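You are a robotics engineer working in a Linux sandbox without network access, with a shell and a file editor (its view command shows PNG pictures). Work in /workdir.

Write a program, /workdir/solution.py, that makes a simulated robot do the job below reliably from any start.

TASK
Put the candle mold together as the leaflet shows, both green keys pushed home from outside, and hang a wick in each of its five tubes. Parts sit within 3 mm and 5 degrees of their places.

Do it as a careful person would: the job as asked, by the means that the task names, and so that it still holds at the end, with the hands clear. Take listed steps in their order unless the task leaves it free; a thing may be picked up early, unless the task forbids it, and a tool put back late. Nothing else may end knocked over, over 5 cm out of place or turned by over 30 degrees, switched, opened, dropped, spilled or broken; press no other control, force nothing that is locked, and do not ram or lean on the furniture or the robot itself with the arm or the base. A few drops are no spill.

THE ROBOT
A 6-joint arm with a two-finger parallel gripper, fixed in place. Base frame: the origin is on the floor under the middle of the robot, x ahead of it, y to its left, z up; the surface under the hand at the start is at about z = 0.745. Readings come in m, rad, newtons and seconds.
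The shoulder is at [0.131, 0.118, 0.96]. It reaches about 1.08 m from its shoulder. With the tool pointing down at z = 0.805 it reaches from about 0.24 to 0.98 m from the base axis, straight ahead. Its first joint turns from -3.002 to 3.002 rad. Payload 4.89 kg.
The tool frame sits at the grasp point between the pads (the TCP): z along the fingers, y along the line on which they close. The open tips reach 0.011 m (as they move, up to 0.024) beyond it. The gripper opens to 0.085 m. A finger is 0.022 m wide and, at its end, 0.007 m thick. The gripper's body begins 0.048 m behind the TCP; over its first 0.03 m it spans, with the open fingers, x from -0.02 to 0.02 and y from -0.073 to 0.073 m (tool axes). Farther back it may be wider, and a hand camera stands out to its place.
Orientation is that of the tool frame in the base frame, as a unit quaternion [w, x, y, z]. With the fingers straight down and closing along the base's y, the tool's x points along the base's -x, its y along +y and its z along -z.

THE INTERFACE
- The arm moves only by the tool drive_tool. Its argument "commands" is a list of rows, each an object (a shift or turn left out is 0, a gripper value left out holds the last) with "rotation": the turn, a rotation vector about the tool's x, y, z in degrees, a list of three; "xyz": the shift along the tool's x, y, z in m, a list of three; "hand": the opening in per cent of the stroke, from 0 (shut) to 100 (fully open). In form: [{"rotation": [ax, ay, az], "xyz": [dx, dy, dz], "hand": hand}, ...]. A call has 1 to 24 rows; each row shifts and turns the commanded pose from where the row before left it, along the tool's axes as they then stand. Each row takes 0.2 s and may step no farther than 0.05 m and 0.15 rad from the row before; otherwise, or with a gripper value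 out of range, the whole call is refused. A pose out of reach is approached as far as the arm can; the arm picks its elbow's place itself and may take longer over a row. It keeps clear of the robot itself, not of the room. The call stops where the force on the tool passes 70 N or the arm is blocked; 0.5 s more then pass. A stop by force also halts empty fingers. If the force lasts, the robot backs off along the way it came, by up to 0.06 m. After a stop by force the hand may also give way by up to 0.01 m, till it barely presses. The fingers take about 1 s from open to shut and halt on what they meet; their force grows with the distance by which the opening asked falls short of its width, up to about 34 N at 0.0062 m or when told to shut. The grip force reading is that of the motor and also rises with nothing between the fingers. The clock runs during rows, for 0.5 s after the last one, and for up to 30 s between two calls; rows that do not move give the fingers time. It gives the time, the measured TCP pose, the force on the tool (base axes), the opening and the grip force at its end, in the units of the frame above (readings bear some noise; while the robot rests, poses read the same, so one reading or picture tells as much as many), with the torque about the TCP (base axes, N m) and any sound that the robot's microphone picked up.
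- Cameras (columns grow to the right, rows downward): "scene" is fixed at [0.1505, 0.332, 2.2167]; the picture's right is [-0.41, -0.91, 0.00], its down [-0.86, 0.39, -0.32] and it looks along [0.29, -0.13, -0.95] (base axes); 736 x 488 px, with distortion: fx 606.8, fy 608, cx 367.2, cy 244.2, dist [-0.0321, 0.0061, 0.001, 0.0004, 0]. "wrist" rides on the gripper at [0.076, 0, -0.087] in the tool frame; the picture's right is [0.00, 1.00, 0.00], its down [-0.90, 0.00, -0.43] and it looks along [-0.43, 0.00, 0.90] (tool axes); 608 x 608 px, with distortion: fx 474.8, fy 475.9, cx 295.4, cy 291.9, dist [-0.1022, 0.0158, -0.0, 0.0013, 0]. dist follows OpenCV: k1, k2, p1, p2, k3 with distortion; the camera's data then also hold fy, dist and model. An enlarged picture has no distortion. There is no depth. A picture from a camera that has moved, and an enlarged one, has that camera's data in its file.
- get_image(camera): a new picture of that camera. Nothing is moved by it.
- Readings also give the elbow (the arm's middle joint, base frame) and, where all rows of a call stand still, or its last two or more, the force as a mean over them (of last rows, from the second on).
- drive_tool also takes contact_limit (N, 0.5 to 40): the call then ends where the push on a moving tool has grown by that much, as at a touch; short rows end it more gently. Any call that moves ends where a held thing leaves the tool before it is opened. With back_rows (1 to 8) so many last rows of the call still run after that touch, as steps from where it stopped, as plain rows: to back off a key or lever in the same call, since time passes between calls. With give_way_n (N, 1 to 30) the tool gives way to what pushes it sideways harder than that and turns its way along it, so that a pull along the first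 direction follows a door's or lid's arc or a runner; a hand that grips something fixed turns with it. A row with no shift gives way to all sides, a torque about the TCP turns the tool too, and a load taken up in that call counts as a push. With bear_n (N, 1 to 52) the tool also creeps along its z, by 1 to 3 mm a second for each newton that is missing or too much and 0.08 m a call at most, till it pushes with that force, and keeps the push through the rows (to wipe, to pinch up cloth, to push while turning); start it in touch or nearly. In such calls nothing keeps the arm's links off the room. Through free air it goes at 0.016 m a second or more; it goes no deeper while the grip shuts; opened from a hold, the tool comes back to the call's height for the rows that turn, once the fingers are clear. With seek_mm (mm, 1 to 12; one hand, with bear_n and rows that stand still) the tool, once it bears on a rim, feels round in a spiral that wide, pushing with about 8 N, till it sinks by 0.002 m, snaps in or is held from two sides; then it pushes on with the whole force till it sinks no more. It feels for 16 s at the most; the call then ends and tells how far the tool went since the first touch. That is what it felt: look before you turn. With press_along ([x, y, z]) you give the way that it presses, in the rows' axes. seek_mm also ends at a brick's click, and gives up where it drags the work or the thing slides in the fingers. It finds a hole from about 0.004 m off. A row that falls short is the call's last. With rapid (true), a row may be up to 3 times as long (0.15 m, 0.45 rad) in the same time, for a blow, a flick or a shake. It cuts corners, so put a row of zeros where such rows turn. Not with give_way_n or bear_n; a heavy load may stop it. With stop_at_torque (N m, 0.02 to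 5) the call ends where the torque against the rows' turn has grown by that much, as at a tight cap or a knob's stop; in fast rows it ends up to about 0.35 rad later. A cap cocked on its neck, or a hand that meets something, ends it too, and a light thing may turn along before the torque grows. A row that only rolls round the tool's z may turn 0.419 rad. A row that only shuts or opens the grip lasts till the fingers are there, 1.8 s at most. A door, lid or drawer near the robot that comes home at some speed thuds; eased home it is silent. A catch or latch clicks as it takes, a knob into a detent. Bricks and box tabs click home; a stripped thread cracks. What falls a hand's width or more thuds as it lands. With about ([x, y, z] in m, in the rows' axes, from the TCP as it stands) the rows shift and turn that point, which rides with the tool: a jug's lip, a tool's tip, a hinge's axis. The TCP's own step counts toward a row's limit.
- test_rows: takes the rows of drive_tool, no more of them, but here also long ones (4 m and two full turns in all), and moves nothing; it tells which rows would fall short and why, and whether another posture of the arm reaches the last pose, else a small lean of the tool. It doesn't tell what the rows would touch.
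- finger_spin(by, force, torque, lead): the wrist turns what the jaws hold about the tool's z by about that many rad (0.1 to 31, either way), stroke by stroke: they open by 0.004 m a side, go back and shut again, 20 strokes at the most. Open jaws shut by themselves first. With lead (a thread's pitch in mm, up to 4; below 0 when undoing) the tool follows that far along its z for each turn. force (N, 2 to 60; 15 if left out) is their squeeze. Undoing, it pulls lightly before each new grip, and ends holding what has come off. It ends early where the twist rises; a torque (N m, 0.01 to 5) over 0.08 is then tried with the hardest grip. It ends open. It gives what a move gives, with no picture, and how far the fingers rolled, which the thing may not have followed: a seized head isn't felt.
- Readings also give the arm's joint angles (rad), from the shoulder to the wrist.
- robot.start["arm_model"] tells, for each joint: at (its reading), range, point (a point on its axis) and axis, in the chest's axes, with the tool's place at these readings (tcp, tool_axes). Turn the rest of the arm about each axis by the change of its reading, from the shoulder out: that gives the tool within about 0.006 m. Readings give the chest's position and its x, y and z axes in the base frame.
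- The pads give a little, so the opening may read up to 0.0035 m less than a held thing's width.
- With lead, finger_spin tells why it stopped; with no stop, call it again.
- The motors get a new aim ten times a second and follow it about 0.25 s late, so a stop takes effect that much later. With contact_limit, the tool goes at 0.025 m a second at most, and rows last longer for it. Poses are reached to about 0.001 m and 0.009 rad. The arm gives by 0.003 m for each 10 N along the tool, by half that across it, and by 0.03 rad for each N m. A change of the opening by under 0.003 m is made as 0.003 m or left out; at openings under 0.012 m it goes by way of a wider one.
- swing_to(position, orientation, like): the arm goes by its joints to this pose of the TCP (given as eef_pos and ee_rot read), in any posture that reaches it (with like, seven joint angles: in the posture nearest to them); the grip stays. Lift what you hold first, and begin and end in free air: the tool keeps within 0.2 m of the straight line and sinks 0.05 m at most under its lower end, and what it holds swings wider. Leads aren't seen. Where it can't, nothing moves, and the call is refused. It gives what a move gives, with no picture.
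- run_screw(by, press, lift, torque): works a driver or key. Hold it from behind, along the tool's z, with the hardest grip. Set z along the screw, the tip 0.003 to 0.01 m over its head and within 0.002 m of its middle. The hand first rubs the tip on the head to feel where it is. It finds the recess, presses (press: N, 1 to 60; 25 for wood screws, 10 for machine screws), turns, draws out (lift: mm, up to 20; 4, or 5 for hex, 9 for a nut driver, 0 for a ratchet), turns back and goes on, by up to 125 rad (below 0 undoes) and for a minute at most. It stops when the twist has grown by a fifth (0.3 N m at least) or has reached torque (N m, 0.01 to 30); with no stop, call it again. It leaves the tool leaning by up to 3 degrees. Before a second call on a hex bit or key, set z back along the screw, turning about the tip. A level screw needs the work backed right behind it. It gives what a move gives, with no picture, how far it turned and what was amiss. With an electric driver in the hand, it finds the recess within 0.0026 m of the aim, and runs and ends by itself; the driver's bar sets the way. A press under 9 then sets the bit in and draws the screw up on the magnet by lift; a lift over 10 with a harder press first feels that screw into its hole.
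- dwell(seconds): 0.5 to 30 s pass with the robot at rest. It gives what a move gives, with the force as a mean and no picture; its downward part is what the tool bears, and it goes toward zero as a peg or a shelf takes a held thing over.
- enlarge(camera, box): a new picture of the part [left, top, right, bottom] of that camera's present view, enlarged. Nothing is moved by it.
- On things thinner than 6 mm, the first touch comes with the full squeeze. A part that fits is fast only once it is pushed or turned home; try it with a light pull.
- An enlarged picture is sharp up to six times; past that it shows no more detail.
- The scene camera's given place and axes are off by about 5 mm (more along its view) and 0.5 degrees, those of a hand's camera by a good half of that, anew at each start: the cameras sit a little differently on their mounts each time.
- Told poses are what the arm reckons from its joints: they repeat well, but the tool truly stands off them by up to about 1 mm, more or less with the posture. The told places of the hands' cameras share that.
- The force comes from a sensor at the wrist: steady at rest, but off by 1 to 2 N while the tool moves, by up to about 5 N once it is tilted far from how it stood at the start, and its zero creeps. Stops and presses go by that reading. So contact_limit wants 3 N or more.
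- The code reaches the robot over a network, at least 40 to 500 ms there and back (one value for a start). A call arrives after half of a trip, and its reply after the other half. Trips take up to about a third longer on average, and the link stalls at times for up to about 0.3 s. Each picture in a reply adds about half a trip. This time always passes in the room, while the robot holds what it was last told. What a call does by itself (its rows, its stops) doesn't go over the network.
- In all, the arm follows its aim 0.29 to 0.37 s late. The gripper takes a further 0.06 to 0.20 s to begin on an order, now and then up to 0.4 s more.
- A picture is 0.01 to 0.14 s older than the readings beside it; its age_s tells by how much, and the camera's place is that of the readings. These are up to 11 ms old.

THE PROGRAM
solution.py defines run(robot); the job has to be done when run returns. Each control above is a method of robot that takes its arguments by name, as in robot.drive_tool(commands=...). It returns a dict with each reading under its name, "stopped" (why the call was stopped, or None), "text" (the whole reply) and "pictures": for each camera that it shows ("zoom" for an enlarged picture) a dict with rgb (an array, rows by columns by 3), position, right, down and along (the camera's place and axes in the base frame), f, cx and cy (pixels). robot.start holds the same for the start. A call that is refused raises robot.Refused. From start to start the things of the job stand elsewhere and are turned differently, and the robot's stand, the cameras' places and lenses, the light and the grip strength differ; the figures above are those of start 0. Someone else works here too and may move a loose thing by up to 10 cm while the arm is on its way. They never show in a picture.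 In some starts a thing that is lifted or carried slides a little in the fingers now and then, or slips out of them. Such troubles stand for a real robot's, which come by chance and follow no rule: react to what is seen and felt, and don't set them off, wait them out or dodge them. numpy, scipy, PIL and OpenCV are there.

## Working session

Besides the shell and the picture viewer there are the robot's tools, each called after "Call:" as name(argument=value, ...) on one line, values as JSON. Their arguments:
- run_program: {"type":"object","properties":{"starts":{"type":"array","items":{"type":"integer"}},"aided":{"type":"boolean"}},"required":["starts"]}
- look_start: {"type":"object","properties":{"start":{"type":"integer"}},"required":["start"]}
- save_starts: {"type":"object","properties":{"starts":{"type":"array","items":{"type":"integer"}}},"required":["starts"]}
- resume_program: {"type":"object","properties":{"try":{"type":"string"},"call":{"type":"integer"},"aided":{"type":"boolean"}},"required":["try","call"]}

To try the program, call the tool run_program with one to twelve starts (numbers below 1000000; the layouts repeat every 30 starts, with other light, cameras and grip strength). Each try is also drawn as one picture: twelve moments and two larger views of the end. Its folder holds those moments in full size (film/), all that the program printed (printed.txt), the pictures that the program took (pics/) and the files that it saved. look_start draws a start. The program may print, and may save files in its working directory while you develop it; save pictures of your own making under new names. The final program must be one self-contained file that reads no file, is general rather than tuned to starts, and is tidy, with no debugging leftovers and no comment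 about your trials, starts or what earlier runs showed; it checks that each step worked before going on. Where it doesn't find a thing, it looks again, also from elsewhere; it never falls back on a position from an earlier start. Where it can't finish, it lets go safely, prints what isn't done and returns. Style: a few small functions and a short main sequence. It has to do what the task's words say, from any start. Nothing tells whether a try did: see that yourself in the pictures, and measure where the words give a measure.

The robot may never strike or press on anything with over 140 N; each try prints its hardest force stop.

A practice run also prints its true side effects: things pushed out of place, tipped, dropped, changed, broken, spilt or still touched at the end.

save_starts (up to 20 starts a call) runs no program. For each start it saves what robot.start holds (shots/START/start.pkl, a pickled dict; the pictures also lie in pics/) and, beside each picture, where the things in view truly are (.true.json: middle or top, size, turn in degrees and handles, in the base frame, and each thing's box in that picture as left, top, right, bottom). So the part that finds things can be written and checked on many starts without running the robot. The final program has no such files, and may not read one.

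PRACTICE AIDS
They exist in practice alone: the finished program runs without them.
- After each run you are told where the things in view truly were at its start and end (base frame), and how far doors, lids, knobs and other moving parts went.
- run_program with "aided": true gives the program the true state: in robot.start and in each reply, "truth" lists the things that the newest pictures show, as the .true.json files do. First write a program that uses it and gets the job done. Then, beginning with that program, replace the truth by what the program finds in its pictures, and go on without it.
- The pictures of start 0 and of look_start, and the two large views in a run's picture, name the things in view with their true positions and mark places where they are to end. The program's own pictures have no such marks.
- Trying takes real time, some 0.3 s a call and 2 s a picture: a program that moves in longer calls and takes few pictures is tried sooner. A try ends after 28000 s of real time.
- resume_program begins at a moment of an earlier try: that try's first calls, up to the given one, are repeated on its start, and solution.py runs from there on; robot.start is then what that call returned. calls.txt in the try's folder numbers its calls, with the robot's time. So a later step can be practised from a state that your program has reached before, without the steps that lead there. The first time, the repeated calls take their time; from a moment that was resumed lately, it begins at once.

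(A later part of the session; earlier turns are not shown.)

```bash
cd /workdir; cat src/g_cell.py
```

```text
# ---------------------------------------------------------------- the table and what is on it

SEARCH_ORDER = ("plate", "mouth", "post", "cup", "key", "tube", "wick")
SUPPLIES = {"tube tray": {"tube": 5, "cup": 5, "post": 1, "key": 1},
            "wick tray": {"plate": 1, "wick": 5, "post": 1, "key": 1}}


def likeness(view, kind, T, others):
    """How well the view agrees with a thing of this kind in this pose; over 1 is a sure match."""
    if kind == "cup" and cup_end_fits(view, T, others) < 0:
        return 0.0
    return support([view], SHAPES[kind], T, others=others) + 0.5 * colour_share([view], kind, T, others)


def fit_held(view, kind, shape, hand, taken, tip):
    """The score and the pose, in the hand's frame, of a thing that may have slid from where it was taken.
    One picture tells little about its distance, so a small change of that is not believed."""
    free = FREE if kind == "plate" else (0, 1, 2, 4)
    pads = shift(z=tip - 5 * MM)

    def attempt(x, z, pitch, reaches):
        start = hand @ shift(x * MM, 0, z * MM) @ pads @ turn("y", pitch) @ inv(pads) @ taken
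        T = refine([view], shape, start, reaches, free, axes=hand[:3, :3], damping=(2, 0.1, 0.7, 0.1, 1, 0.1))
        match = match_edges(view, shape, T, 1.5 * MM)
        weight = 0.15 + match[1][:, 1] ** 2
        hits = (np.abs(edge_errors(view, T, match)) < 0.55 * MM) * (match[3] / 4).clip(0, 1)
        distance, rotation = gap(inv(hand) @ T @ inv(taken) @ pads, pads)
        score = (hits * weight).sum() / (weight.sum() + 2) + 0.5 * colour_share([view], kind, T)
        return score - 15 * distance - 0.008 * rotation, score, inv(hand) @ T

    fits = [attempt(0, z, 0, (1.5, 1, 0.7, 0.5)) for z in (0, -2, 2, 4)]
    if max(merit for merit, _, _ in fits) < (0.8 if kind == "tube" else 1.2):
        slides = itertools.product((0, -3, 3, -7, 7), (0, 4, 8), (0, -5, 5, -11, 11, -20, 20))
        fits += [attempt(*slide, (3, 2, 1, 0.7, 0.5)) for slide in slides]
    _, score, T = max(fits, key=lambda entry: entry[0])
    ray, slide = unit(pads[:3, 3] - LENS[:3, 3]), (T @ inv(taken) @ pads - pads)[:3, 3]
    return score, pose(-np.clip(slide @ ray, -1.5 * MM, 1.5 * MM) * ray) @ T


class Cell:
    """The arm, the things on the table and the thing in the hand, whose pose is kept in the hand's frame."""

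    def __init__(self, robot):
        self.arm = Arm(robot)
        self.things, self.held, self.base = [], None, None
        self.floor, self.width, self.taken = TABLE, 0.0, np.eye(4)
        self.clues, self.snags, self.way_back = [], [], []

    def every(self, kind):
        return [thing for thing in self.things if thing.kind == kind]

    def missing(self, kind):
        return len(SLOTS[kind]) - len(self.every(kind)) - (self.held is not None and self.held.kind == kind)

    def open_slots(self, kind):
        return [i for i in range(len(SLOTS[kind])) if all(thing.slot != i for thing in self.every(kind))]

    def room(self, *without, caution=True):
        things = [thing for thing in self.things if thing not in without]
        return Room(things, self.floor, self.arm.joints, self.snags, caution)

    def others(self, thing):
        return bodies(other for other in self.things if other is not thing)

    def forget(self, thing):
        """Drops a thing that is not where it should be, and keeps its last place as a clue."""
        self.things.remove(thing)
        self.clues.insert(0, thing.middle)

    # ------------------------------------------------ getting about

    def load(self, hand):
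        """The shapes that move with the hand, placed for this pose of it."""
        return [(hand_at(self.arm.width), hand)] + ([(self.held.shape, hand @ self.held.T)] if self.held else [])

    def headway(self, hand):
        """How far the hand and what it holds are above all the parts."""
        return min(apply(T, shape.corners)[:, 2].min() for shape, T in self.load(hand)) - CEILING

    def is_free(self, room, hand):
        return (self.headway(hand) > -5 * MM and room.reaches(hand)
                and all(room.gaps(shape, T).min() > 12 * MM for shape, T in self.load(hand)))

    def rise(self):
        """Goes back the way it came, then up over all the parts."""
        while self.way_back:
            self.arm.go(self.way_back.pop(), step=10 * MM)
        if self.headway(self.arm.aim) < -3 * MM:
            self.arm.go(shift(z=-self.headway(self.arm.aim)) @ self.arm.aim, step=15 * MM)

    def route(self, goal):
        """A way over everything to the pose, along which all joints turn evenly, or None."""
        room, joints = self.room(caution=False), self.arm.joints
        end = joints.solve(goal)
        if end is None:
            return None
        count = int(np.abs(end - self.arm.q).max() / 0.12) + 2
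        level = [joints.forward(q)[0] for q in np.linspace(self.arm.q, end, count + 1)[1:-1]]
        for lift in (0, 0.04, 0.08, 0.14):
            path = [shift(z=max(lift, -self.headway(T))) @ T for T in level]
            if all(self.is_free(room, T) for T in path):
                return path + [goal]
        return None

    def travel(self, goal):
        self.rise()
        path = self.route(goal)
        if path is None:
            self.arm.go(*self.route(viewpoint(0.8 * self.arm.hand[:3, 3] * (1, 1, 0) + TABLE * UP,
                                              heading(self.arm.hand[:3, 3]), 15, 0.5)) or [self.arm.hand])
            path = self.route(goal)
        if path is None:
            raise Trouble("there is no free way for the hand")
        self.arm.go(*path)

    def look(self):
        """A new view; what the hand holds is measured in it."""
        self.feel()
        view = self.arm.look()
        if self.held and not self.track_held(view):
            raise Trouble(f"the {self.held.kind} has slid in the fingers")
        return view

    def feel(self):
        """Checks that the fingers have not closed on nothing."""
        if self.held and self.arm.width < max(self.width - SQUEEZE, 0) + MM:
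            kind, self.held = self.held.kind, None
            self.clues.insert(0, self.arm.hand[:3, 3])
            raise Trouble(f"the {kind} is no longer in the fingers")

    def observe(self, target, swing, slant, distance):
        """A view of the target from about the given side (degrees off the robot's), in a list; empty if there is none."""
        room = self.room()
        for more_swing, more_slant in itertools.product((0, -20, 20, -45, 45), (0, 7, 14, 22, -10, -25)):
            hand = viewpoint(target, heading(target) + swing + more_swing, slant + more_slant, distance)
            if self.is_free(room, hand):
                self.travel(hand)
                return [self.look()]
        return []

    # ------------------------------------------------ finding things

    def locate(self, kind, centre, backing=()):
        """The pose of the base or of a tray, looked for from more and more places round the centre."""
        for swing, distance in itertools.product((0, -22, 22, -44, 44), (0.55, 0.45)):
            target = apply(turn("z", swing), centre)
            for view in self.observe(target, 0, 15, distance):
                score, T = find_flat([view, *backing], kind, target, 0.33)
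                apart = all(np.linalg.norm(thing.middle - apply(T, SHAPES[kind].middle)) > 0.15
                            for thing in self.things if thing.kind in {"base", *SUPPLIES} - {kind})
                log("locate", kind, swing, "%.2f" % score, apart)  # DBG
                if score > (0.5 if self.base else 0.7) and apart:
                    return T, view
        raise Trouble(f"the {kind} is nowhere to be seen")

    def find_base(self):
        """Finds the base, and from views all round it learns how the wrist camera sits."""
        start = apply(turn("z", heading(self.arm.hand[:3, 3])), (0.6, 0, TABLE))
        T, overview = self.locate("base", start)
        self.arm.wood = overview.wood
        side = 0.08 * unit(np.cross(UP, T[:3, 3]))
        views = [view for aside, swing, slant in ((1, 0, 10), (-1, 0, 10), (0, -85, 10), (0, 0, 42), (0, 85, 10), (0, 160, 5))
                 for view in self.observe(T[:3, 3] + aside * side, swing, slant, 0.34)]
        self.arm.mount, T = calibrate(views, SHAPES["base"], T)
        log("mount", self.arm.mount[:3, 3] / MM, "base", T[:3, 3] / MM, "support %.2f" % support(views, SHAPES["base"], T))  # DBG
        self.base, self.floor = Thing("base", T), T[2, 3] - 18 * MM
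        self.things.append(self.base)

    def views_round(self, centre, swing=0.0, distance=0.45):
        ahead = unit(centre * (1, 1, 0))
        return [view for far, more, slant in ((0.06, 0, 8), (0, -40, 38), (0, 40, 38), (-0.08, 0, 15))
                for view in self.observe(centre + far * ahead, swing + more, slant, distance)]

    def scan(self, views, centre, radius, wanted):
        """Adds up to the wanted numbers of things, found round the centre."""
        for looks in SEARCH_ORDER:
            kind = "tube" if looks == "mouth" else looks
            count = min(wanted.get(kind, 0), self.missing(kind))
            for thing in detect(views, looks, centre, radius, self.things, count) if count else ():
                wanted = {**wanted, kind: wanted[kind] - 1}
                self.things.append(thing)
                self.ground(thing)
                self.claim(thing)
                log("  found", describe(thing))  # DBG

    def survey(self):
        self.find_base()
        middle = self.observe(self.base.T[:3, 3], 0, 15, 0.55)
        views, zones = list(middle), []
        for kind, swing in (("tube tray", 26), ("wick tray", -26)):
            T, overview = self.locate(kind, apply(turn("z", swing), self.base.T[:3, 3]), middle)
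            centre = apply(T, (-0.14, 0, 0.02))
            near = self.views_round(centre)
            T = refine(near, SHAPES[kind], T, (6, 4, 2, 1), FLAT)
            self.things.append(Thing(kind, shift(z=self.floor + 12 * MM - T[2, 3]) @ T))
            views += [overview, *near]
            zones.append((near, centre, 0.27, SUPPLIES[kind]))
        self.things += find_leaflet(views, self.every("tube tray")[0].T, self.things)
        self.things += find_cloth(views, zones[1][1], 0.45)
        for zone in zones:
            self.scan(*zone)

    def search(self, kinds):
        """Looks for missing things, first where they were last, then all over the table, till the kinds are complete."""
        trays = [apply(thing.T, (-0.14, 0, 0.02)) for thing in self.things if thing.kind in SUPPLIES]
        around = [apply(turn("z", heading(self.base.middle) + swing), (far, 0, TABLE))
                  for far, swing in itertools.product((0.45, 0.8), (0, 30, -30))]
        for centre in [*self.clues[:2], *trays, self.base.middle, *around]:
            if not any(self.missing(kind) for kind in kinds):
                break
            centre = np.array([*centre[:2], BOARD])
            log("search", centre, {kind: self.missing(kind) for kind in SLOTS if self.missing(kind)})  # DBG
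            views = self.views_round(centre, RANDOM.uniform(-20, 20), RANDOM.uniform(0.36, 0.45))
            for view in views:
                self.weed(view, centre, 0.25)
            self.scan(views, centre, 0.22, {kind: 5 for kind in SLOTS})
        self.clues = []

    # ------------------------------------------------ keeping track

    def ground(self, thing):
        """Sets a low thing exactly onto the table or the tray under it, if it is all but there."""
        foot = np.array([[*thing.middle[:2], self.floor + 6 * MM]])
        on_tray = any(tray.shape.distance(apply(inv(tray.T), foot)) < 0 for tray in self.things if tray.kind in SUPPLIES)
        height = apply(thing.T, thing.shape.corners)[:, 2].min() - self.floor - 12 * MM * on_tray
        if abs(height) < 3 * MM and (thing.kind in ("cup", "key") or not thing.upright):
            thing.T = shift(z=-height) @ thing.T

    def claim(self, thing):
        """Notes it if a part sits in one of the mold's open slots."""
        for slot in self.open_slots(thing.kind):
            seat = self.base.T @ SLOTS[thing.kind][slot]
            offset = (inv(seat) @ thing.T)[:3, 3]
            proud = np.clip(-offset[0], 0, 19 * MM) if thing.kind == "key" else 0
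            distance = np.linalg.norm(offset + (proud, 0, 0))
            tilt = min(gap(thing.T @ spin, seat)[1] for spin in spins(thing.kind))
            if thing.kind in ("cup", "tube"):
                tilt = angle(thing.T[:3, 2], UP)
            if thing.kind == "key" and distance < 4 * MM and tilt < 9:
                thing.slot, thing.T, thing.proud = slot, seat, proud
            elif distance < 2.6 * MM and tilt < 4.5:
                thing.slot, thing.T = slot, seat

    def track(self, thing, view):
        """Refines where on its level the thing stands; returns False if the view shows that it is not there."""
        others, kind = self.others(thing), thing.looks
        if view.sees(apply(thing.T, coloured_points(kind)), others).mean() < 0.3:
            return True
        free = (0, 1) if thing.kind in ("cup", "tube") and thing.upright else FLAT
        T = refine([view], SHAPES[kind], thing.T, (3, 2, 1, 1), free, others)
        score = likeness(view, kind, T, others)
        log("  track", thing.kind, (T[:3, 3] - thing.T[:3, 3]) / MM, "%.1f deg, score %.2f" % (gap(T, thing.T)[1], score), level=1)  # DBG
        if score > 0.7:
            thing.T = T
        return score > 0.7

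    def weed(self, view, centre, radius):
        """Forgets the loose things round the centre that the view shows to be gone, and returns them."""
        gone = []
        for thing in [thing for thing in self.things if thing.loose and np.linalg.norm(thing.middle - centre) < radius]:
            others, kind = self.others(thing), thing.looks
            shown = view.sees(apply(thing.T, coloured_points(kind)), others).mean()
            grazing = kind == "mouth" and angle(view.eye - apply(thing.T, 0.106 * UP), UP) > 50
            if shown > 0.6 and not grazing and colour_share([view], kind, thing.T, others) < 0.2:
                T = refine([view], SHAPES[kind], thing.T, (3, 2, 1), FLAT, others)
                log("  doubt", thing.kind, "%.2f" % likeness(view, kind, T, others))  # DBG
                if likeness(view, kind, T, others) < 0.55:
                    self.forget(thing)
                    gone.append(thing)
        return gone

    def confirm(self, thing):
        """Looks whether the thing is in its place, and returns the view."""
        view = self.look()
        if not self.track(thing, view):
            self.forget(thing)
            raise Trouble(f"a {thing.kind} is not where it was")
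        return view

    def check(self, thing):
        """Looks whether the thing and its neighbours are still in their places."""
        for other in self.weed(self.confirm(thing), thing.middle, 0.15):
            raise Trouble(f"a {other.kind} has moved")

    def shift_anchor(self, anchor, T):
        """Notes a new pose of a tray, or of the base with all that is built on it."""
        anchor.T = T
        for thing in self.things:
            if thing.slot is not None:
                thing.T = self.base.T @ SLOTS[thing.kind][thing.slot]

    def track_anchor(self, anchor, view):
        """Refines where a tray or the base stands; returns False if it is not there."""
        others = [(shape.grown(3 * MM), T) for shape, T in self.others(anchor)]
        shown = len(visible_edges(view, anchor.shape, anchor.T, others))
        for reaches, free in (((1.5, 1, 0.7), FLAT if shown > 180 else (0, 1)), ((5, 3, 2, 1, 0.7), FLAT)):
            T = refine([view], anchor.shape, anchor.T, reaches, free, others, damping=2)
            log("  anchor", anchor.kind, (T[:3, 3] - anchor.T[:3, 3]) / MM, "%.2f deg" % gap(T, anchor.T)[1], shown, "%.2f" % support([view], anchor.shape, T, 0.8, others), level=1)  # DBG
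            if shown > 50 and support([view], anchor.shape, T, 0.8, others) > 0.45:
                self.shift_anchor(anchor, T)
                return True
        return shown <= 50

    def find_again(self, anchor):
        T, view = self.locate(anchor.kind, anchor.middle)
        if anchor is self.base:
            T = min(T, T @ turn("z", 180), key=lambda T: gap(T, anchor.T)[1])
        self.shift_anchor(anchor, shift(z=anchor.T[2, 3] - T[2, 3]) @ T)
        self.track_anchor(anchor, view)

    def track_held(self, view):
        """Measures how the thing sits in the fingers; returns False if that cannot be made out."""
        thing, hand = self.held, self.arm.hand
        shape = cup(min(1.0, self.arm.width / (24.2 * MM))) if thing.kind == "cup" else thing.shape
        score, T = fit_held(view, thing.kind, shape, hand, self.taken, fingertip(self.arm.width))
        log("  held", thing.kind, (apply(T, thing.shape.middle) - apply(self.taken, thing.shape.middle)) / MM, Rotation.from_matrix(T[:3, :3] @ self.taken[:3, :3].T).as_rotvec(True), "score %.2f" % score, level=1)  # DBG
        seen = score > (0.5 if thing.kind == "tube" else 0.7)
        if seen:
            distance, rotation = gap(T, self.taken)
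            thing.T, self.taken = T, T if distance > 2.5 * MM or rotation > 3 else self.taken
        view.blinds.append((shape.grown(1.5 * MM), hand @ thing.T))
        return seen

    def inspect(self):
        """Looks at the mold from both sides, and forgets the parts that are not in their places."""
        across = (heading(self.base.T[:3, 1]) - heading(self.base.middle) + 90) % 180 - 90
        views = [view for swing, slant in ((across, 32), (across + 60 * np.sign(-across), 12))
                 for view in self.observe(self.base.middle + 0.06 * UP, swing, slant, 0.33)]
        if not all([self.track_anchor(self.base, view) for view in views]):
            self.find_again(self.base)
        for thing in [thing for thing in self.things if thing.slot is not None]:
            others, kind = self.others(thing), thing.looks
            showing = [view for view in views if view.sees(apply(thing.T, coloured_points(kind)), others).mean() > 0.3]
            if not showing or thing.kind == "post" and not self.open_slots("plate"):
                continue
            T = refine(showing, SHAPES[kind], thing.T, (3, 2, 1) if kind == "key" else (1.5, 1), (0, 1), others)
            proud = -(inv(thing.T) @ T)[0, 3]
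            log("  inspect", thing.kind, thing.slot, "%.2f" % max(likeness(view, kind, T, others) for view in showing), (inv(thing.T) @ T)[:2, 3] / MM, level=1)  # DBG
            if max(likeness(view, kind, T, others) for view in showing) < 0.5:
                self.forget(thing)
            elif kind == "key" and proud > 1.8 * MM and thing.pushes < 3:
                thing.proud = proud
```

```bash
cd /workdir; cat src/h_work.py src/y_main.py src/z_debug.py; cat mkres.py
```

```text
# ---------------------------------------------------------------- picking and placing

def pick(cell, plan):
    """Takes the thing, lifts it over everything and checks that it is in the fingers."""
    arm, thing, (_, G, width, _) = cell.arm, plan.thing, plan.grasp
    *low, top = plan.way
    near = (low[-1] if low else 0) + 35 * MM * UP

    def at(offset):
        return pose(offset) @ thing.T @ plan.pinch

    def give_up(reason):
        cell.snags.append(at(np.zeros(3)))
        cell.forget(thing)
        arm.grip(plan.opening)
        raise Trouble(f"the fingers {reason} the {thing.kind}")

    arm.grip(plan.opening)
    cell.travel(at(top))
    cell.check(thing)
    arm.go(at(near), step=20 * MM)
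    cell.check(thing)
    for offset, before in zip([*low[::-1], np.zeros(3)], [top, *low[::-1]]):
        cell.way_back.append(at(before))
        if not arm.follow([at(offset)], 5 * MM, contact_limit=6):
            give_up("met something on their way to")
    x, _, z = (inv(arm.hand) @ at(np.zeros(3)))[:3, 3]
    reading = arm.grip(width - SQUEEZE)
    log("  gripped %.1f of %.1f, off %.1f %.1f" % (reading / MM, width / MM, x / MM, z / MM), level=1)  # DBG
    if not (MM - SQUEEZE if thing.kind == "cup" else -4.5 * MM) < reading - width < 2.5 * MM:
        give_up("did not close on")
    cell.things.remove(thing)
    thing.T = cell.taken = shift(x, 0, z) @ inv(G)
    cell.held, cell.width = thing, width
    cell.rise()
    cell.look()


def lower_in(cell, goal, seat):
    """Lets the held thing down till it touches; returns whether the hand got to the seat.
    A cup goes in best from a loose grip, and a tenon that stops on its bevel needs a firmer push."""
    arm = cell.arm
    arm.go(shift(z=goal.depth + 5 * MM) @ seat, step=8 * MM)
    if goal.kind == "cup" and goal.depth:
        arm.grip(cell.width - 4 * MM)
    if goal.depth < 20 * MM or arm.follow([shift(z=8 * MM) @ seat], 4 * MM, contact_limit=6):
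        arm.follow([shift(z=0 if goal.drop else -5 * MM) @ seat], 1.5 * MM, contact_limit=6)
    if goal.kind in ("post", "plate") and 4 * MM < arm.hand[2, 3] - seat[2, 3] < goal.depth - 0.7 * MM:
        log("  firm push from %.1f" % ((arm.hand[2, 3] - seat[2, 3]) / MM), level=1)  # DBG
        arm.follow([shift(z=-1 * MM) @ seat], 1.5 * MM, contact_limit=16)
    log("  home: short by %.1f" % ((arm.hand[2, 3] - seat[2, 3]) / MM), "F", arm.force, "stopped" if arm.stopped else "", level=1)  # DBG
    return abs(arm.hand[2, 3] - seat[2, 3]) < 4.3 * MM


def slide_in(cell, goal, seat):
    """Feels for the plate with the key, then pushes the key along it; returns whether the hand got to the seat."""
    arm, inward = cell.arm, goal.T[:3, 0]
    arm.go(pose(goal.entry + 6 * MM * UP) @ seat, step=8 * MM)
    arm.follow([pose(goal.entry - 5 * MM * UP) @ seat], 0.7 * MM, contact_limit=3)
    seat = shift(z=arm.hand[2, 3] + 0.8 * MM - seat[2, 3]) @ seat
    log("  touch %.1f" % ((seat[2, 3] - (goal.T @ inv(cell.held.T))[2, 3]) / MM - 0.8), level=1)  # DBG
    cell.way_back = [pose(goal.entry + MM * UP) @ seat]
    arm.follow([*cell.way_back, pose(0.85 * goal.entry) @ seat, pose(2 * MM * inward) @ seat], 1.5 * MM, contact_limit=7)
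    log("  home: short by %.1f" % ((seat[:3, 3] - arm.hand[:3, 3]) @ inward / MM), "F", arm.force, "stopped" if arm.stopped else "", level=1)  # DBG
    return (seat[:3, 3] - arm.hand[:3, 3]) @ inward < 2 * MM


def sight(cell, goal):
    """Measures the held thing and the goal's anchor afresh; returns False if that had to be searched for."""
    view = cell.look()
    if goal.anchor is None or cell.track_anchor(goal.anchor, view):
        return True
    cell.find_again(goal.anchor)
    return False


def approach(cell, goal, from_afar):
    """Brings the held thing just over the goal, with looks on the way; returns whether all is ready there."""
    def over(offset):
        return pose(goal.entry + offset) @ goal.T @ inv(cell.held.T)

    if from_afar:
        lift, aside = headroom(cell.held.shape, goal.T), -0.15 * goal.T[:3, 1] * np.sign(goal.T[:3, 1] @ goal.T[:3, 3])
        for offset in [lift + aside + 0.06 * UP, lift] if goal.kind == "plate" else [lift]:
            cell.travel(over(offset))
            if not sight(cell, goal):
                return False
    cell.arm.go(*cell.way_back, over((goal.depth + (28 if goal.slides else 18) * MM) * UP), step=20 * MM)
    cell.way_back = []
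    return sight(cell, goal) and place_cost(cell.room(caution=False), goal, goal.T @ inv(cell.held.T), cell.width, 6) < 6


def place(cell, goals):
    """Sets the held thing down at the best of the goals and checks that it stays there."""
    thing, tried = cell.held, None
    for nudge in np.array([(0, 0, 0), (0, 0, 0), (0, 1.5, 0), (0, -1.5, 0), (1.5, 0, 0), (-1.5, 0, 0)]) * MM:
        choices = (best_goal(cell.room(caution=caution), goals, inv(thing.T), cell.width, 6)[1] for caution in (True, False))
        goal = next(filter(None, choices), None)
        if goal is None:
            raise Trouble(f"the {thing.kind} cannot be set down as it sits in the fingers")
        tried = goal if approach(cell, goal, goal is not tried) else None
        if tried and (slide_in if goal.slides else lower_in)(cell, goal, goal.T @ pose(nudge) @ inv(thing.T)):
            return release(cell, goal)
    raise Trouble(f"the {thing.kind} does not go in")


def release(cell, goal):
    arm, thing = cell.arm, cell.held
    cell.feel()
    cell.held, cell.way_back, thing.T = None, [], shift(z=-goal.drop) @ goal.T
    cell.things.append(thing)
    arm.grip(cell.width + RELEASE)
    arm.go(shift(z=45 * MM) @ arm.aim, step=10 * MM)
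    cell.confirm(thing)
    log("  set down", describe(thing), (inv(cell.base.T) @ thing.T)[:3, 3] / MM, "%.1f deg" % gap(thing.T, goal.T)[1])  # DBG
    cell.claim(thing)
    cell.rise()


def push_home(cell, key):
    """Pushes a key that sits in its post up to the tenon, from outside, with the side of the shut fingers."""
    arm, room, out = cell.arm, cell.room(key), -key.proud - 6 * MM

    def at(x, z, bearing):
        return key.T @ shift(x - 23.4 * MM, 0, z + 4 * MM + fingertip(0)) @ tool_down(bearing)

    lift = CEILING + 6 * MM - key.T[2, 3]
    bearings = [bearing for bearing in (180, 0) if room.reaches(at(out, 0, bearing), at(out, lift, bearing))]
    if not bearings:
        raise Trouble("the key is out of reach")
    bearing = min(bearings, key=lambda bearing: round(min(room.crowding([at(out, 0, bearing)], 0), 9), 1))
    arm.grip(0)
    cell.travel(at(out, lift, bearing))
    if not cell.track_anchor(cell.base, cell.look()):
        return cell.find_again(cell.base)
    cell.way_back = [at(out, lift, bearing)]
    arm.go(at(out, 25 * MM, bearing), step=20 * MM)
    arm.go(at(out, 0, bearing), step=5 * MM, contact_limit=6)
    arm.follow([at(2.5 * MM, 0, bearing)], 1.5 * MM, contact_limit=5)
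    log("  pushed to %.1f" % ((inv(key.T) @ arm.hand)[0, 3] / MM + 23.4), "F", arm.force, arm.stopped or "")  # DBG
    arm.go(at(-4 * MM, 0, bearing), step=1.5 * MM)
    key.proud, key.pushes = None, key.pushes + 1
    cell.rise()


def drag(cell, thing, hand, way, move):
    """Presses the shut fingertips lightly on the thing and drags it along."""
    arm = cell.arm
    arm.grip(0)
    cell.travel(pose(way[1]) @ hand)
    cell.check(thing)
    cell.way_back = [pose(offset) @ hand for offset in way[::-1]]
    arm.go(cell.way_back[1], step=20 * MM)
    arm.go(shift(z=6 * MM) @ hand, step=5 * MM, contact_limit=6)
    cell.forget(thing)
    if not arm.follow([shift(z=-5 * MM) @ hand], MM, contact_limit=3):
        touch = shift(z=arm.hand[2, 3] - hand[2, 3] - 1.5 * MM) @ hand
        arm.go(touch, step=MM)
        log("  pressing", (touch[2, 3] - hand[2, 3]) / MM, arm.force)  # DBG
        arm.follow([pose(move) @ touch], 4 * MM, contact_limit=12)
    arm.go(shift(z=6 * MM) @ arm.aim, step=3 * MM)
    cell.way_back = [pose(offset) @ arm.aim for offset in way[::-1]]
    cell.rise()


def put_down(cell):
    """Lowers whatever is in the fingers onto the barest part of the table, and lets go."""
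    arm, spot = cell.arm, bare_spot(cell)
    cell.rise()
    hand = turn("z", heading(spot) - heading(arm.aim[:3, 3])) @ arm.aim
    cell.travel(pose(spot * (1, 1, 0) - (hand @ cell.held.T)[:3, 3] * (1, 1, 0)) @ hand)
    height = cell.headway(arm.aim) + CEILING - cell.floor
    if arm.follow([shift(z=25 * MM - height) @ arm.aim], 5 * MM, contact_limit=6):
        arm.follow([shift(z=-40 * MM) @ arm.aim], 1.5 * MM, contact_limit=4)
    cell.held = None
    cell.clues.insert(0, spot)
    arm.grip(cell.width + SLACK)
    cell.rise()


# ---------------------------------------------------------------- choosing what to do next

def mold_goals(cell, kind):
    slots = cell.open_slots(kind)
    return [goal for slot in (slots if kind in ("post", "key") else slots[:1])
            for goal in slot_goals(kind, cell.base, slot)]


def rack_goals(cell, kind):
    """The empty holes of the rack for tubes or for wicks."""
    tray = cell.every(f"{kind} tray")[0]
    seats = [shift(0, y * MM, (4 if kind == "tube" else 98) * MM) for y in RACK]
    empty = [seat for seat in seats
             if all(np.linalg.norm((thing.middle - (tray.T @ seat)[:3, 3])[:2]) > 30 * MM for thing in cell.things if thing.loose)]
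    return [Goal(kind, tray, seat @ spin, 0, DEPTH[kind], drop)
            for seat in empty for spin in spins(kind)[::2] for drop in DROPS.get(kind, (0,))]


def bare_spot(cell):
    """The barest part of the table between the trays' fronts."""
    left, right = (cell.every(tray)[0].T for tray in SUPPLIES)
    spots = np.vstack([np.linspace(apply(left, (x, 0.1, 0)), apply(right, (x, -0.1, 0)), 25)
                       for x in np.arange(-0.32, -0.1, 0.03)])
    room = np.min([thing.shape.distance(apply(inv(thing.T), spots)) for thing in cell.things], axis=0)
    merit = room.clip(None, 0.12) + np.linalg.norm(spots[:, :2], axis=1).clip(None, 0.48) * 0.3
    return spots[(merit - 0.02 * np.linalg.norm(spots - cell.base.middle, axis=1)).argmax()]


def table_goals(cell, kind, rests, cost=0.0):
    """Places on the barest part of the table, for each of the rests (turns of the upright thing)."""
    spot, goals = bare_spot(cell), []
    for rest in rests:
        corners = apply(rest, SHAPES[kind].corners)
        seat = pose(-corners.mean(0) * (1, 1, 0) + (cell.floor - corners[:, 2].min()) * UP) @ rest
        goals += [Goal(kind, None, shift(*spot[:2]) @ turn("z", yaw) @ seat, cost) for yaw in range(0, 360, 30)]
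    return goals


def lying(cell, kind):
    return table_goals(cell, kind, [turn(*turned) for turned in LYING[kind]])


def toppling(cell, thing):
    """Places where the thing is let go tipped over, best by far, so that it falls onto another side."""
    now = pose(rot=thing.T[:3, :3])
    bearings = heading(now[:3, np.argmin(np.abs(now[2, :3]))]) + np.arange(0, 360, 90)
    return [goal for tip, cost in ((90, 0), (60, 1), (30, 2), (0, 2.5)) for bearing in bearings for goal
            in table_goals(cell, thing.kind, [turn("x", tip) @ turn("z", -bearing) @ now], cost + RANDOM.uniform(0, 0.5))]


def parking(cell, kind):
    """Places where a thing of this kind is out of the way and easy to take again."""
    return rack_goals(cell, kind) if kind in ("tube", "wick") else table_goals(cell, kind, [np.eye(4)])


def hindrance(cell, plan, other):
    """How much another thing is in the way of the plan's pick."""
    room, thing = Room([other], -1, cell.arm.joints, [], True), plan.thing
    hands = [thing.T @ plan.pinch, *along_way(thing.T @ plan.pinch, plan.way)]
    free = room.reaches(hands[0], hands[-1]) and room.lets_out(thing.shape, thing.T, plan.way)
    return room.crowding(hands, plan.opening) if free else np.inf


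def clearings(cell, thing, goals):
    """Tries for a move that takes away a part which keeps the thing from being brought to the goals."""
    for radius in (0.1, 0.4):
        others = [other for other in cell.things if other.loose and other is not thing and other.kind not in ("plate", "wick")
                  and np.linalg.norm((other.middle - thing.middle)[:2]) < radius]
        wish = others and plan_move(cell.room(thing, *others), thing, goals, 1.8)
        for other in sorted(others, key=lambda other: -hindrance(cell, wish, other)) if wish else ():
            for spots in (parking(cell, other.kind), lying(cell, other.kind)):
                if hindrance(cell, wish, other) > 0.2:
                    spots = [goal for goal in spots if hindrance(cell, wish, Thing(other.kind, goal.T)) < 0.05]
                    yield spots and plan_move(cell.room(other), other, spots, 1.8)


def stopovers(cell, goals, onward):
    """Those of the goals from which a thing can go on to one of the onward goals, made dearer the harder that is."""
    room, costs = cell.room(), []
    for goal in goals:
        budget = 2.4 if goal.kind == "wick" else 1.6
        twins = [cost for other, cost in zip(goals, costs) if alike(goal.kind, other.T, goal.T)]
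        plan = None if twins else plan_move(room, Thing(goal.kind, goal.T), onward, budget, gain=budget)
        costs.append(twins[0] if twins else plan.cost if plan else np.inf)
    for goal, cost in zip(goals, costs):
        goal.cost += 0.7 * (cost - min(costs)) if cost < np.inf else cost
    return [goal for goal in goals if goal.cost < np.inf]


def plans(cell, kind):
    """Tries for the next move that brings a thing of this kind nearer to the mold, the simplest and safest first."""
    loose = sorted((thing for thing in cell.every(kind) if thing.loose), key=lambda thing: not thing.upright)
    loose = [thing for thing in loose if (np.abs(apply(inv(cell.base.T), thing.middle)) < (0.135, 0.045, 1)).all()] or loose
    unsettled = [thing for thing in loose if not (thing.parked and thing.upright)]
    fallen = [thing for thing in loose if not thing.upright]

    def moves(things, goals, budget, tight=False):
        log("  tactic", len(things), len(goals), budget, tight)  # DBG
        return (plan_move(cell.room(thing), thing, goals, budget, tight) for thing in things if goals)

    home = mold_goals(cell, kind)
    yield from moves(loose, home, 0.5)
    yield from moves(loose, home, 1.6 if kind in ("tube", "post", "plate") else 0.9)
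    stand = stopovers(cell, parking(cell, kind), home)
    yield from moves(unsettled, stand, 1.2)
    yield from (plan for thing in unsettled for plan in clearings(cell, thing, home + stand))
    yield from moves(loose, home, 3)
    yield from moves(unsettled, stand, 3)
    lie = stopovers(cell, lying(cell, kind), home + stand) if fallen else []
    yield from moves(fallen, lie, 1.6)
    yield from (plan for thing in fallen if lie for plan in clearings(cell, thing, lie))
    yield from moves(fallen, lie, 3)
    yield from moves(unsettled, stand + lie if kind != "plate" else home, 5, tight=True)
    yield from (plan for thing in fallen for plan in moves([thing], toppling(cell, thing), 5))


def advance(cell, kind):
    """Brings a thing of this kind a step nearer to the mold."""
    for plan in filter(None, plans(cell, kind)):
        log("plan", describe(plan.thing), "cost %.2f" % plan.cost, "tip", apply(plan.grasp.G, (0, 0, fingertip(plan.grasp.width))) / MM, "slant %.0f" % angle(plan.grasp.G[:3, 2], -UP), "way", len(plan.way))  # DBG
        pick(cell, plan)
        place(cell, plan.goals)
        plan.thing.parked = True
        return
    loose = [thing for thing in cell.every(kind) if thing.loose]
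    for thing in loose:
        choice = (kind in ("cup", "key", "plate") or not thing.upright) and plan_drag(cell.room(thing), thing)
        if choice:
            log("drag", describe(thing), choice[2] / MM, "slant %.0f" % angle(choice[0][:3, 2], -UP))  # DBG
            return drag(cell, thing, *choice)
    for thing in loose:
        cell.forget(thing)
    raise Trouble(f"no {kind} can be taken")


def free_hand(cell):
    """Ends with an empty hand over the table."""
    with contextlib.suppress(Trouble):
        if cell.held:
            cell.rise()
            cell.look()
            place(cell, parking(cell, cell.held.kind) + lying(cell, cell.held.kind))
    with contextlib.suppress(Trouble):
        cell.feel()
    if cell.held:
        put_down(cell)
    cell.rise()


# ---------------------------------------------------------------- the job

def assemble(cell):
    """Builds the mold step by step, and goes back to a step whose parts are not in their places."""
    checked, troubles, shaken = "cup", 0, False
    for _ in range(90):
        kind = next((kind for kind in SLOTS if cell.open_slots(kind)), None)
        proud = [key for key in cell.every("key") if key.proud is not None and not cell.open_slots("key")]
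        dump(cell)  # DBG
        try:
            if shaken:
                free_hand(cell)
                cell.search(SLOTS)
                shaken = False
            elif proud:
                push_home(cell, proud[0])
                checked = "key"
            elif kind != checked:
                cell.inspect()
                checked = kind
            elif kind is None:
                return
            else:
                cell.search([kind])
                advance(cell, kind)
        except Trouble as trouble:
            print(f"Setback: {trouble}.")
            log("TROUBLE", trouble)  # DBG
            dump(cell, "trouble%d" % troubles)  # DBG
            troubles, shaken = troubles + 1, True
            if troubles > 9:
                raise


def work(cell):
    try:
        if not cell.things:
            cell.survey()
            cell.search(SLOTS)
        assemble(cell)
    except (Trouble, cell.arm.robot.Refused) as trouble:
        print(f"Giving up: {trouble}.")
        free_hand(cell)
    dump(cell, "end")  # DBG
    undone = [f"{len(cell.open_slots(kind))} x {kind}" for kind in SLOTS if cell.open_slots(kind)]
    print("Not in place: " + ", ".join(undone) if undone else "The mold is together and all five wicks hang in it.")


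def run(robot):
    work(Cell(robot))


import os, base64, pickle, time, zlib
LOGF = open("log.txt", "a")
CALLS = [-1]
T0 = time.time()
np.set_printoptions(precision=1, suppress=True, linewidth=200)
def log(*a, level=0):
    print(*a, *(["[%.0fs #%d]" % (time.time() - T0, CALLS[0])] if level == 0 else []), flush=True, file=LOGF)
def describe(t):
    return "%s %s tilt %.0f slot %s" % (t.kind, np.round(t.middle / MM).astype(int).tolist(), angle(t.T[:3, 2], UP), t.slot)
def dump(cell, name=None):
    pickle.dump(dict(things=[(t.kind, t.T, t.shape.solids[0] if t.kind == "cloth" else None, t.slot) for t in cell.things],
                     parked=[t.parked for t in cell.things], proud=[t.proud for t in cell.things], joints=vars(cell.arm.joints), offsets=cell.arm.offsets[-12:], aim=cell.arm.aim,
                     held=cell.held and (cell.held.kind, cell.held.T), mount=cell.arm.mount, wood=cell.arm.wood, floor=cell.floor,
                     hand=cell.arm.hand, width=cell.arm.width, grip=cell.width, way_back=cell.way_back, clues=cell.clues, call=CALLS[0]),
                open((name or "s%03d%s" % (CALLS[0], "b" if os.path.exists("s%03d.pkl" % CALLS[0]) else "")) + ".pkl", "wb"))
def restore(robot, text):
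    D = pickle.loads(zlib.decompress(base64.b64decode(text)))
    Kinematics.__init__ = lambda self, start: vars(self).update(D["joints"])
    cell = Cell(robot)
    arm = cell.arm
    arm.mount, arm.wood, arm.offsets = D["mount"], D["wood"], D["offsets"]
    arm.note(robot.start)
    arm.aim = D["aim"] if D["aim"] is not None else arm.hand
    CALLS[0] = D["call"]
    for (k, T, c, slot), parked in zip(D["things"], D["parked"]):
        t = Thing(k, frame(T[:3, 3], T[:3, 2], T[:3, 0]), Shape([c * 1000], spacing=8) if c is not None else None)
        t.slot, t.parked = slot, parked
        t.proud = D["proud"][len(cell.things)] if "proud" in D else 0.002 if k == "key" and slot is not None else None
        cell.things.append(t)
    cell.base, cell.floor, cell.width, cell.way_back, cell.clues = cell.every("base")[0], D["floor"], D["grip"], D["way_back"], D["clues"]
    cell.held = D["held"] and Thing(*D["held"])
    cell.taken = D["held"] and D["held"][1]
    return cell
# mkres.py RUN DUMP [script.py]: builds solution.py so that it goes on from that dump
import sys,glob,pickle,zlib,base64,subprocess,numpy as np
exec(open('/workdir/rd.py').read())
d=rundir(sys.argv[1]); D=load(f'{d}/{sys.argv[2]}.pkl')
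if 'joints' not in D:
    st=load('shots/%s/start.pkl'%d.split('start')[-1]); D.update(joints=vars(Kinematics(st)),parked=[False]*len(D['things']),offsets=[np.zeros(6)],aim=None,grip=D['width'],way_back=[],clues=[],call=0)
text=base64.b64encode(zlib.compress(pickle.dumps(D))).decode()
body=open(sys.argv[3]).read() if len(sys.argv)>3 else 'def go(cell):\n    work(cell)\n'
open('v/resume.py','w').write('\n'+body+f'\ndef run(robot):\n    go(restore(robot, "{text}"))\n')
subprocess.run(['./build.sh','v/resume.py']); print(d.split('/')[-1],'call',D['call'])
```

```bash
cd /workdir; cat src/c_view.py src/d_find.py
```

```text
# ---------------------------------------------------------------- pictures and model fitting

class View:
    """A picture with its camera. `mount` corrects the told camera pose, `wood` is the table's hue
    and `blinds` are things in front."""

    def __init__(self, picture, mount=np.eye(4), wood=None):
        self.rgb = np.ascontiguousarray(picture["rgb"])
        smooth = cv2.GaussianBlur(self.rgb.astype(np.float32), (0, 0), 0.8)
        self.lab = cv2.cvtColor(smooth / 255, cv2.COLOR_RGB2Lab)
        red, green, blue = np.log(smooth + 6).transpose(2, 0, 1)
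        hue = np.stack([red - green, green - blue, (red + green + blue) / 3])
        few = hue[:, ::3, ::3].reshape(3, -1).T
        wooden = (few > (0.1, 0.15, 4) if wood is None else np.abs(few - wood) < (0.08, 0.14, 0.7)).all(1)
        self.wood = np.median(few[wooden], 0) if wood is None or wooden.mean() > 0.1 else wood
        self.hue = (hue - self.wood[:, None, None]).astype(np.float16)
        self.size = np.array(self.rgb.shape[1::-1])
        self.focal = np.array([picture["f"], picture.get("fy", picture["f"])])
        self.centre = np.array([picture["cx"], picture["cy"]]) - 0.5
        self.dist = np.array(picture.get("dist", np.zeros(5)), float)
        self.told = frame(picture["position"], picture["along"], picture["right"])
        self.blinds = []
        self.remount(mount)

    def remount(self, mount):
        self.camera = self.told @ mount
        self.eye = self.camera[:3, 3]

    def project(self, points, camera=None):
        camera = (self.camera if camera is None else camera).astype(points.dtype)
        x, y, z = camera[:3, :3].T @ points.reshape(-1, 3).T - (camera[:3, 3] @ camera[:3, :3])[:, None]
        z = np.maximum(z, np.maximum(np.abs(x), np.abs(y)) / 1.5 + 1e-6)
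        x, y = x / z, y / z
        k1, k2, p1, p2, k3 = self.dist.tolist()
        r2 = x * x + y * y
        radial = 1 + r2 * (k1 + r2 * (k2 + r2 * k3)) + 2 * p1 * y + 2 * p2 * x
        (fx, fy), (cx, cy) = self.focal.tolist(), self.centre.tolist()
        pixels = np.stack([(x * radial + p2 * r2) * fx + cx, (y * radial + p1 * r2) * fy + cy], -1)
        return pixels.reshape(*points.shape[:-1], 2)

    def rays(self, pixels):
        xy = ((np.asarray(pixels, float) - self.centre) / self.focal).reshape(-1, 1, 2)
        xy = cv2.undistortPoints(xy, np.eye(3), self.dist).reshape(-1, 2)
        return unit(np.column_stack([xy, np.ones(len(xy))]) @ self.camera[:3, :3].T)

    def on_level(self, pixels, z):
        rays = self.rays(pixels)
        return self.eye + rays * ((z - self.eye[2]) / np.minimum(rays[:, 2], -1e-3))[:, None]

    def pixel_size(self, points):
        return np.maximum((points - self.eye) @ self.camera[:3, 2], 0.01) / self.focal[0]

    def sees(self, points, others=()):
        pixels = self.project(points)
        seen = ((pixels > 3) & (pixels < self.size - 4)).all(1)
        for shape, T in [*self.blinds, *others]:
            if seen.any():
                seen[seen] = ~shape.hides((points[seen] - T[:3, 3]) @ T[:3, :3], (self.eye - T[:3, 3]) @ T[:3, :3])
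        return seen

    def silhouette(self, things):
        image = np.zeros(self.size[::-1], np.uint8)
        for shape, T in things:
            for solid in shape.solids:
                corners = apply(T, solid)
                corners = corners[(corners - self.eye) @ self.camera[:3, 2] > 0.01]
                if len(corners) > 2:
                    cv2.fillConvexPoly(image, cv2.convexHull(self.project(corners).round().astype(np.int32)), 1)
        return image > 0


def sample(image, pixels):
    pixels = pixels.astype(np.float32)
    return cv2.remap(image, pixels[..., 0], pixels[..., 1], cv2.INTER_LINEAR, borderMode=cv2.BORDER_REPLICATE)


def visible_edges(view, shape, T, others=()):
    """The indices of the shape's edge points that show in the view."""
    eye = apply(inv(T), view.eye)
    sight = unit(eye - shape.points)
    left, right = (sight * shape.left).sum(1), (sight * shape.right).sum(1)
    shown = np.where(shape.rim, left > 0.15, (left * right < 0) | (shape.crease & (left > 0) & (right > 0)))
    index = np.flatnonzero(shown)
    lifted = shape.points + MM * np.where(shape.rim[:, None], 1.5 * shape.left, 0.2 * sight)
    index = index[~shape.hides(lifted[index], eye)]
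    return index[view.sees(apply(T, shape.points[index]), others)]


def match_edges(view, shape, T, reach, others=()):
    """For each visible edge point: the point, its normal in the picture, the best picture edge
    within `reach` (m) along that normal, and that edge's strength."""
    index = visible_edges(view, shape, T, others)
    if len(index) < 3:
        return np.zeros((0, 3)), np.zeros((0, 2)), np.zeros((0, 2)), np.zeros(0)
    points = apply(T, shape.points[index])
    pixels = view.project(points)
    along = unit(view.project(points + 1e-4 * shape.tangents[index] @ T[:3, :3].T) - pixels)
    normal = along[:, ::-1] * (1, -1)
    span = max(2.0, reach / np.median(view.pixel_size(points)))
    stride = max(0.7, span / 10)
    steps = np.arange(-int(span / stride) - 2, int(span / stride) + 3) * stride
    lines = pixels[:, None] + steps[None, :, None] * normal[:, None]
    colour = sum(sample(view.lab, lines + k * along[:, None]) for k in (-1.5, 0, 1.5)) / 3
    slope = np.linalg.norm(colour[:, 2:] - colour[:, :-2], axis=2)
    before, here, after = slope[:, :-2], slope[:, 1:-1], slope[:, 2:]
    peaks = np.where((here >= before) & (here > after), here, 0)
    best = (np.sqrt(peaks) * np.exp(-0.7 * (steps[2:-2] / span) ** 2)).argmax(1)
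    pick = np.arange(len(best)), best
    fraction = (0.5 * (before - after) / np.minimum(before - 2 * here + after, -1e-6))[pick].clip(-1, 1)
    offset = steps[2:-2][best] + fraction * stride
    return shape.points[index], normal, pixels + offset[:, None] * normal, peaks[pick]


def edge_errors(view, T, match, camera=None):
    points, normal, found, _ = match
    points = apply(T, points)
    return ((view.project(points, camera) - found) * normal).sum(1) * view.pixel_size(points)


def robust_step(errors, count, weight, scale, stiffness):
    """Minimises errors(v) over v by reweighted least squares on its linearisation at 0."""
    e = errors(np.zeros(count))
    J = np.column_stack([(errors(1e-5 * d) - e) / 1e-5 for d in np.eye(count)])
    v = np.zeros(count)
    for _ in range(4):
        w = weight / (1 + ((e + J @ v) / scale) ** 2) ** 2
        v = -np.linalg.solve(J.T @ (J * w[:, None]) + np.diag(stiffness), J.T @ (w * e))
    return v


FLAT = (0, 1, 5)
LEVEL = (0, 1, 2, 5)
FREE = (0, 1, 2, 3, 4, 5)


def refine(views, shape, T, reaches=(3, 2, 1, 1), free=FREE, others=(), axes=None, damping=0.1):
    """Moves the shape, along and about the free ones of the axes, till its edges lie on the pictures' edges.
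    The reaches are search widths in mm; the damping holds back moves that hardly show."""
    grain = np.array([view.pixel_size(T[:3, 3]) for view in views])
    for reach in reaches:
        matches = [match_edges(view, shape, T, reach * MM, others) for view in views]
        weight = np.concatenate([m[3].clip(0, 6) / 6 * share for m, share in zip(matches, grain.min() / grain)])
        if weight.sum() < 5:
            break
        centre = pose(apply(T, shape.middle), axes)

        def moved(v):
            return centre @ twist(np.eye(6)[:, free] @ v) @ inv(centre) @ T

        def errors(v):
            trial = moved(v)
            return np.concatenate([edge_errors(view, trial, m) for view, m in zip(views, matches)])

        stiffness = (np.repeat([1, shape.radius ** 2], 3) * damping)[list(free)]
        T = moved(robust_step(errors, len(free), weight, 0.7 * reach * MM, stiffness))
    return T


def edge_hits(views, shape, T, tolerance=0.6, others=()):
    """For each of the shape's visible edge points, how well (0 to 1) it lies on a picture edge."""
    hits = []
    for view in views:
        limit = max(tolerance * MM, view.pixel_size(T[:3, 3]))
        match = match_edges(view, shape, T, 2.5 * limit, others)
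        hits.append((np.abs(edge_errors(view, T, match)) < limit) * (match[3] / 4).clip(0, 1))
    return np.concatenate(hits)


def support(views, shape, T, tolerance=0.6, others=()):
    hits = edge_hits(views, shape, T, tolerance, others)
    return hits.sum() / (len(hits) + 8)


def calibrate(views, shape, T):
    """The camera's mount, and the pose of a level shape, on which all the views agree."""
    mount = np.eye(4)
    for reaches in ((10, 7, 4, 2), (3, 2), (1.5,), (1,), (0.7,)):
        matches = [match_edges(view, shape, refine([view], shape, T, reaches[:-1], FLAT), reaches[-1] * MM)
                   for view in views]

        def moved(v):
            return T @ twist([*v[:3], 0, 0, v[3]]), mount @ twist(v[4:])

        def errors(v):
            trial, lens = moved(v)
            return np.concatenate([edge_errors(view, trial, m, view.told @ lens) for view, m in zip(views, matches)])

        weight = np.concatenate([m[3] for m in matches]).clip(0, 6) / 6
        T, mount = moved(robust_step(errors, 10, weight, 0.5 * reaches[0] * MM, np.full(10, 1e-3)))
        for view in views:
            view.remount(mount)
    return mount, T


# ---------------------------------------------------------------- finding things

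def level_outline(shape, z):
    """The shape's edge points at the height z, and their directions as doubled complex angles."""
    keep = (np.abs(shape.points[:, 2] - z) < 1.3 * MM) & (np.abs(shape.tangents[:, 2]) < 0.1)
    weight = np.where(shape.rim[keep], 1.0, 0.7)
    return shape.points[keep, :2] @ (1, 1j), weight * (shape.tangents[keep, :2] @ (1, 1j)) ** 2


def edge_map(view, z, centre, radius, cell):
    """The picture's edges on the level z as doubled complex directions, and the map's corner."""
    ticks = np.arange(-radius, radius, cell)
    x, y = np.meshgrid(centre[0] + ticks, centre[1] + ticks)
    pixels = view.project(np.stack([x, y, np.full_like(x, z)], -1))
    inside = ((pixels > 0) & (pixels < view.size - 1)).all(-1)
    image = cv2.GaussianBlur(sample(view.lab, pixels), (0, 0), 0.8)
    gx, gy = (cv2.Sobel(image, cv2.CV_32F, *d, scale=0.125) for d in ((1, 0), (0, 1)))
    doubled = -((gx + 1j * gy) ** 2).sum(-1)
    return inside * doubled / (np.abs(doubled) + 2.0), complex(x[0, 0], y[0, 0])


def find_outline(view, outline, z, centre, radius, yaws, count, cell=2.5 * MM):
    """The best places (x, y, yaw) for a level outline within the radius round the centre."""
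    points, directions = outline
    edges, corner = edge_map(view, z, centre, radius, cell)
    size = [fft.next_fast_len(n + int(np.abs(points).max() / cell)) for n in edges.shape]
    spectrum = fft.fft2(edges.astype(np.complex64), size)
    best, best_yaw = np.zeros(edges.shape), np.zeros(edges.shape)
    for yaw in yaws:
        spin = np.exp(1j * np.radians(yaw))
        cells = np.round(points * spin / cell)
        kernel = np.zeros(size, np.complex64)
        np.add.at(kernel, (cells.imag.astype(int), cells.real.astype(int)), directions * spin ** 2)
        score = fft.ifft2(spectrum * fft.fft2(kernel).conj()).real[:len(edges), :len(edges)]
        best_yaw[score > best] = yaw
        best = np.maximum(best, score)
    rows, columns = np.nonzero((best == cv2.dilate(best, np.ones((7, 7)))) & (best > 0))
    order = np.argsort(-best[rows, columns])[:count]
    return [(corner.real + c * cell, corner.imag + r * cell, best_yaw[r, c])
            for r, c in zip(rows[order], columns[order])]


def find_flat(views, kind, centre, radius):
    """The pose of the base or of a tray and its support, searched for in the first view."""
    shape = SHAPES[kind]
    z = TABLE - shape.corners[:, 2].min()
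    starts = []
    for level in {0.0, shape.corners[:, 2].max()}:
        points, directions = level_outline(shape, level)
        middle = (points.real.min() + points.real.max()) / 2
        places = find_outline(views[0], (points - middle, directions), z + level, centre, radius, range(0, 180, 2), 4)
        starts += [shift(x, y, z) @ turn("z", yaw + flip) @ shift(-middle) for x, y, yaw in places for flip in (0, 180)]
    poses = [refine(views, shape, T, (6, 4, 3, 2), FLAT) for T in starts] or [shift(*centre)]
    T = max(poses, key=lambda T: (edge_hits(views, shape, T, 1.5) - 0.35).sum())
    return support(views, shape, T, 1.5), T
```

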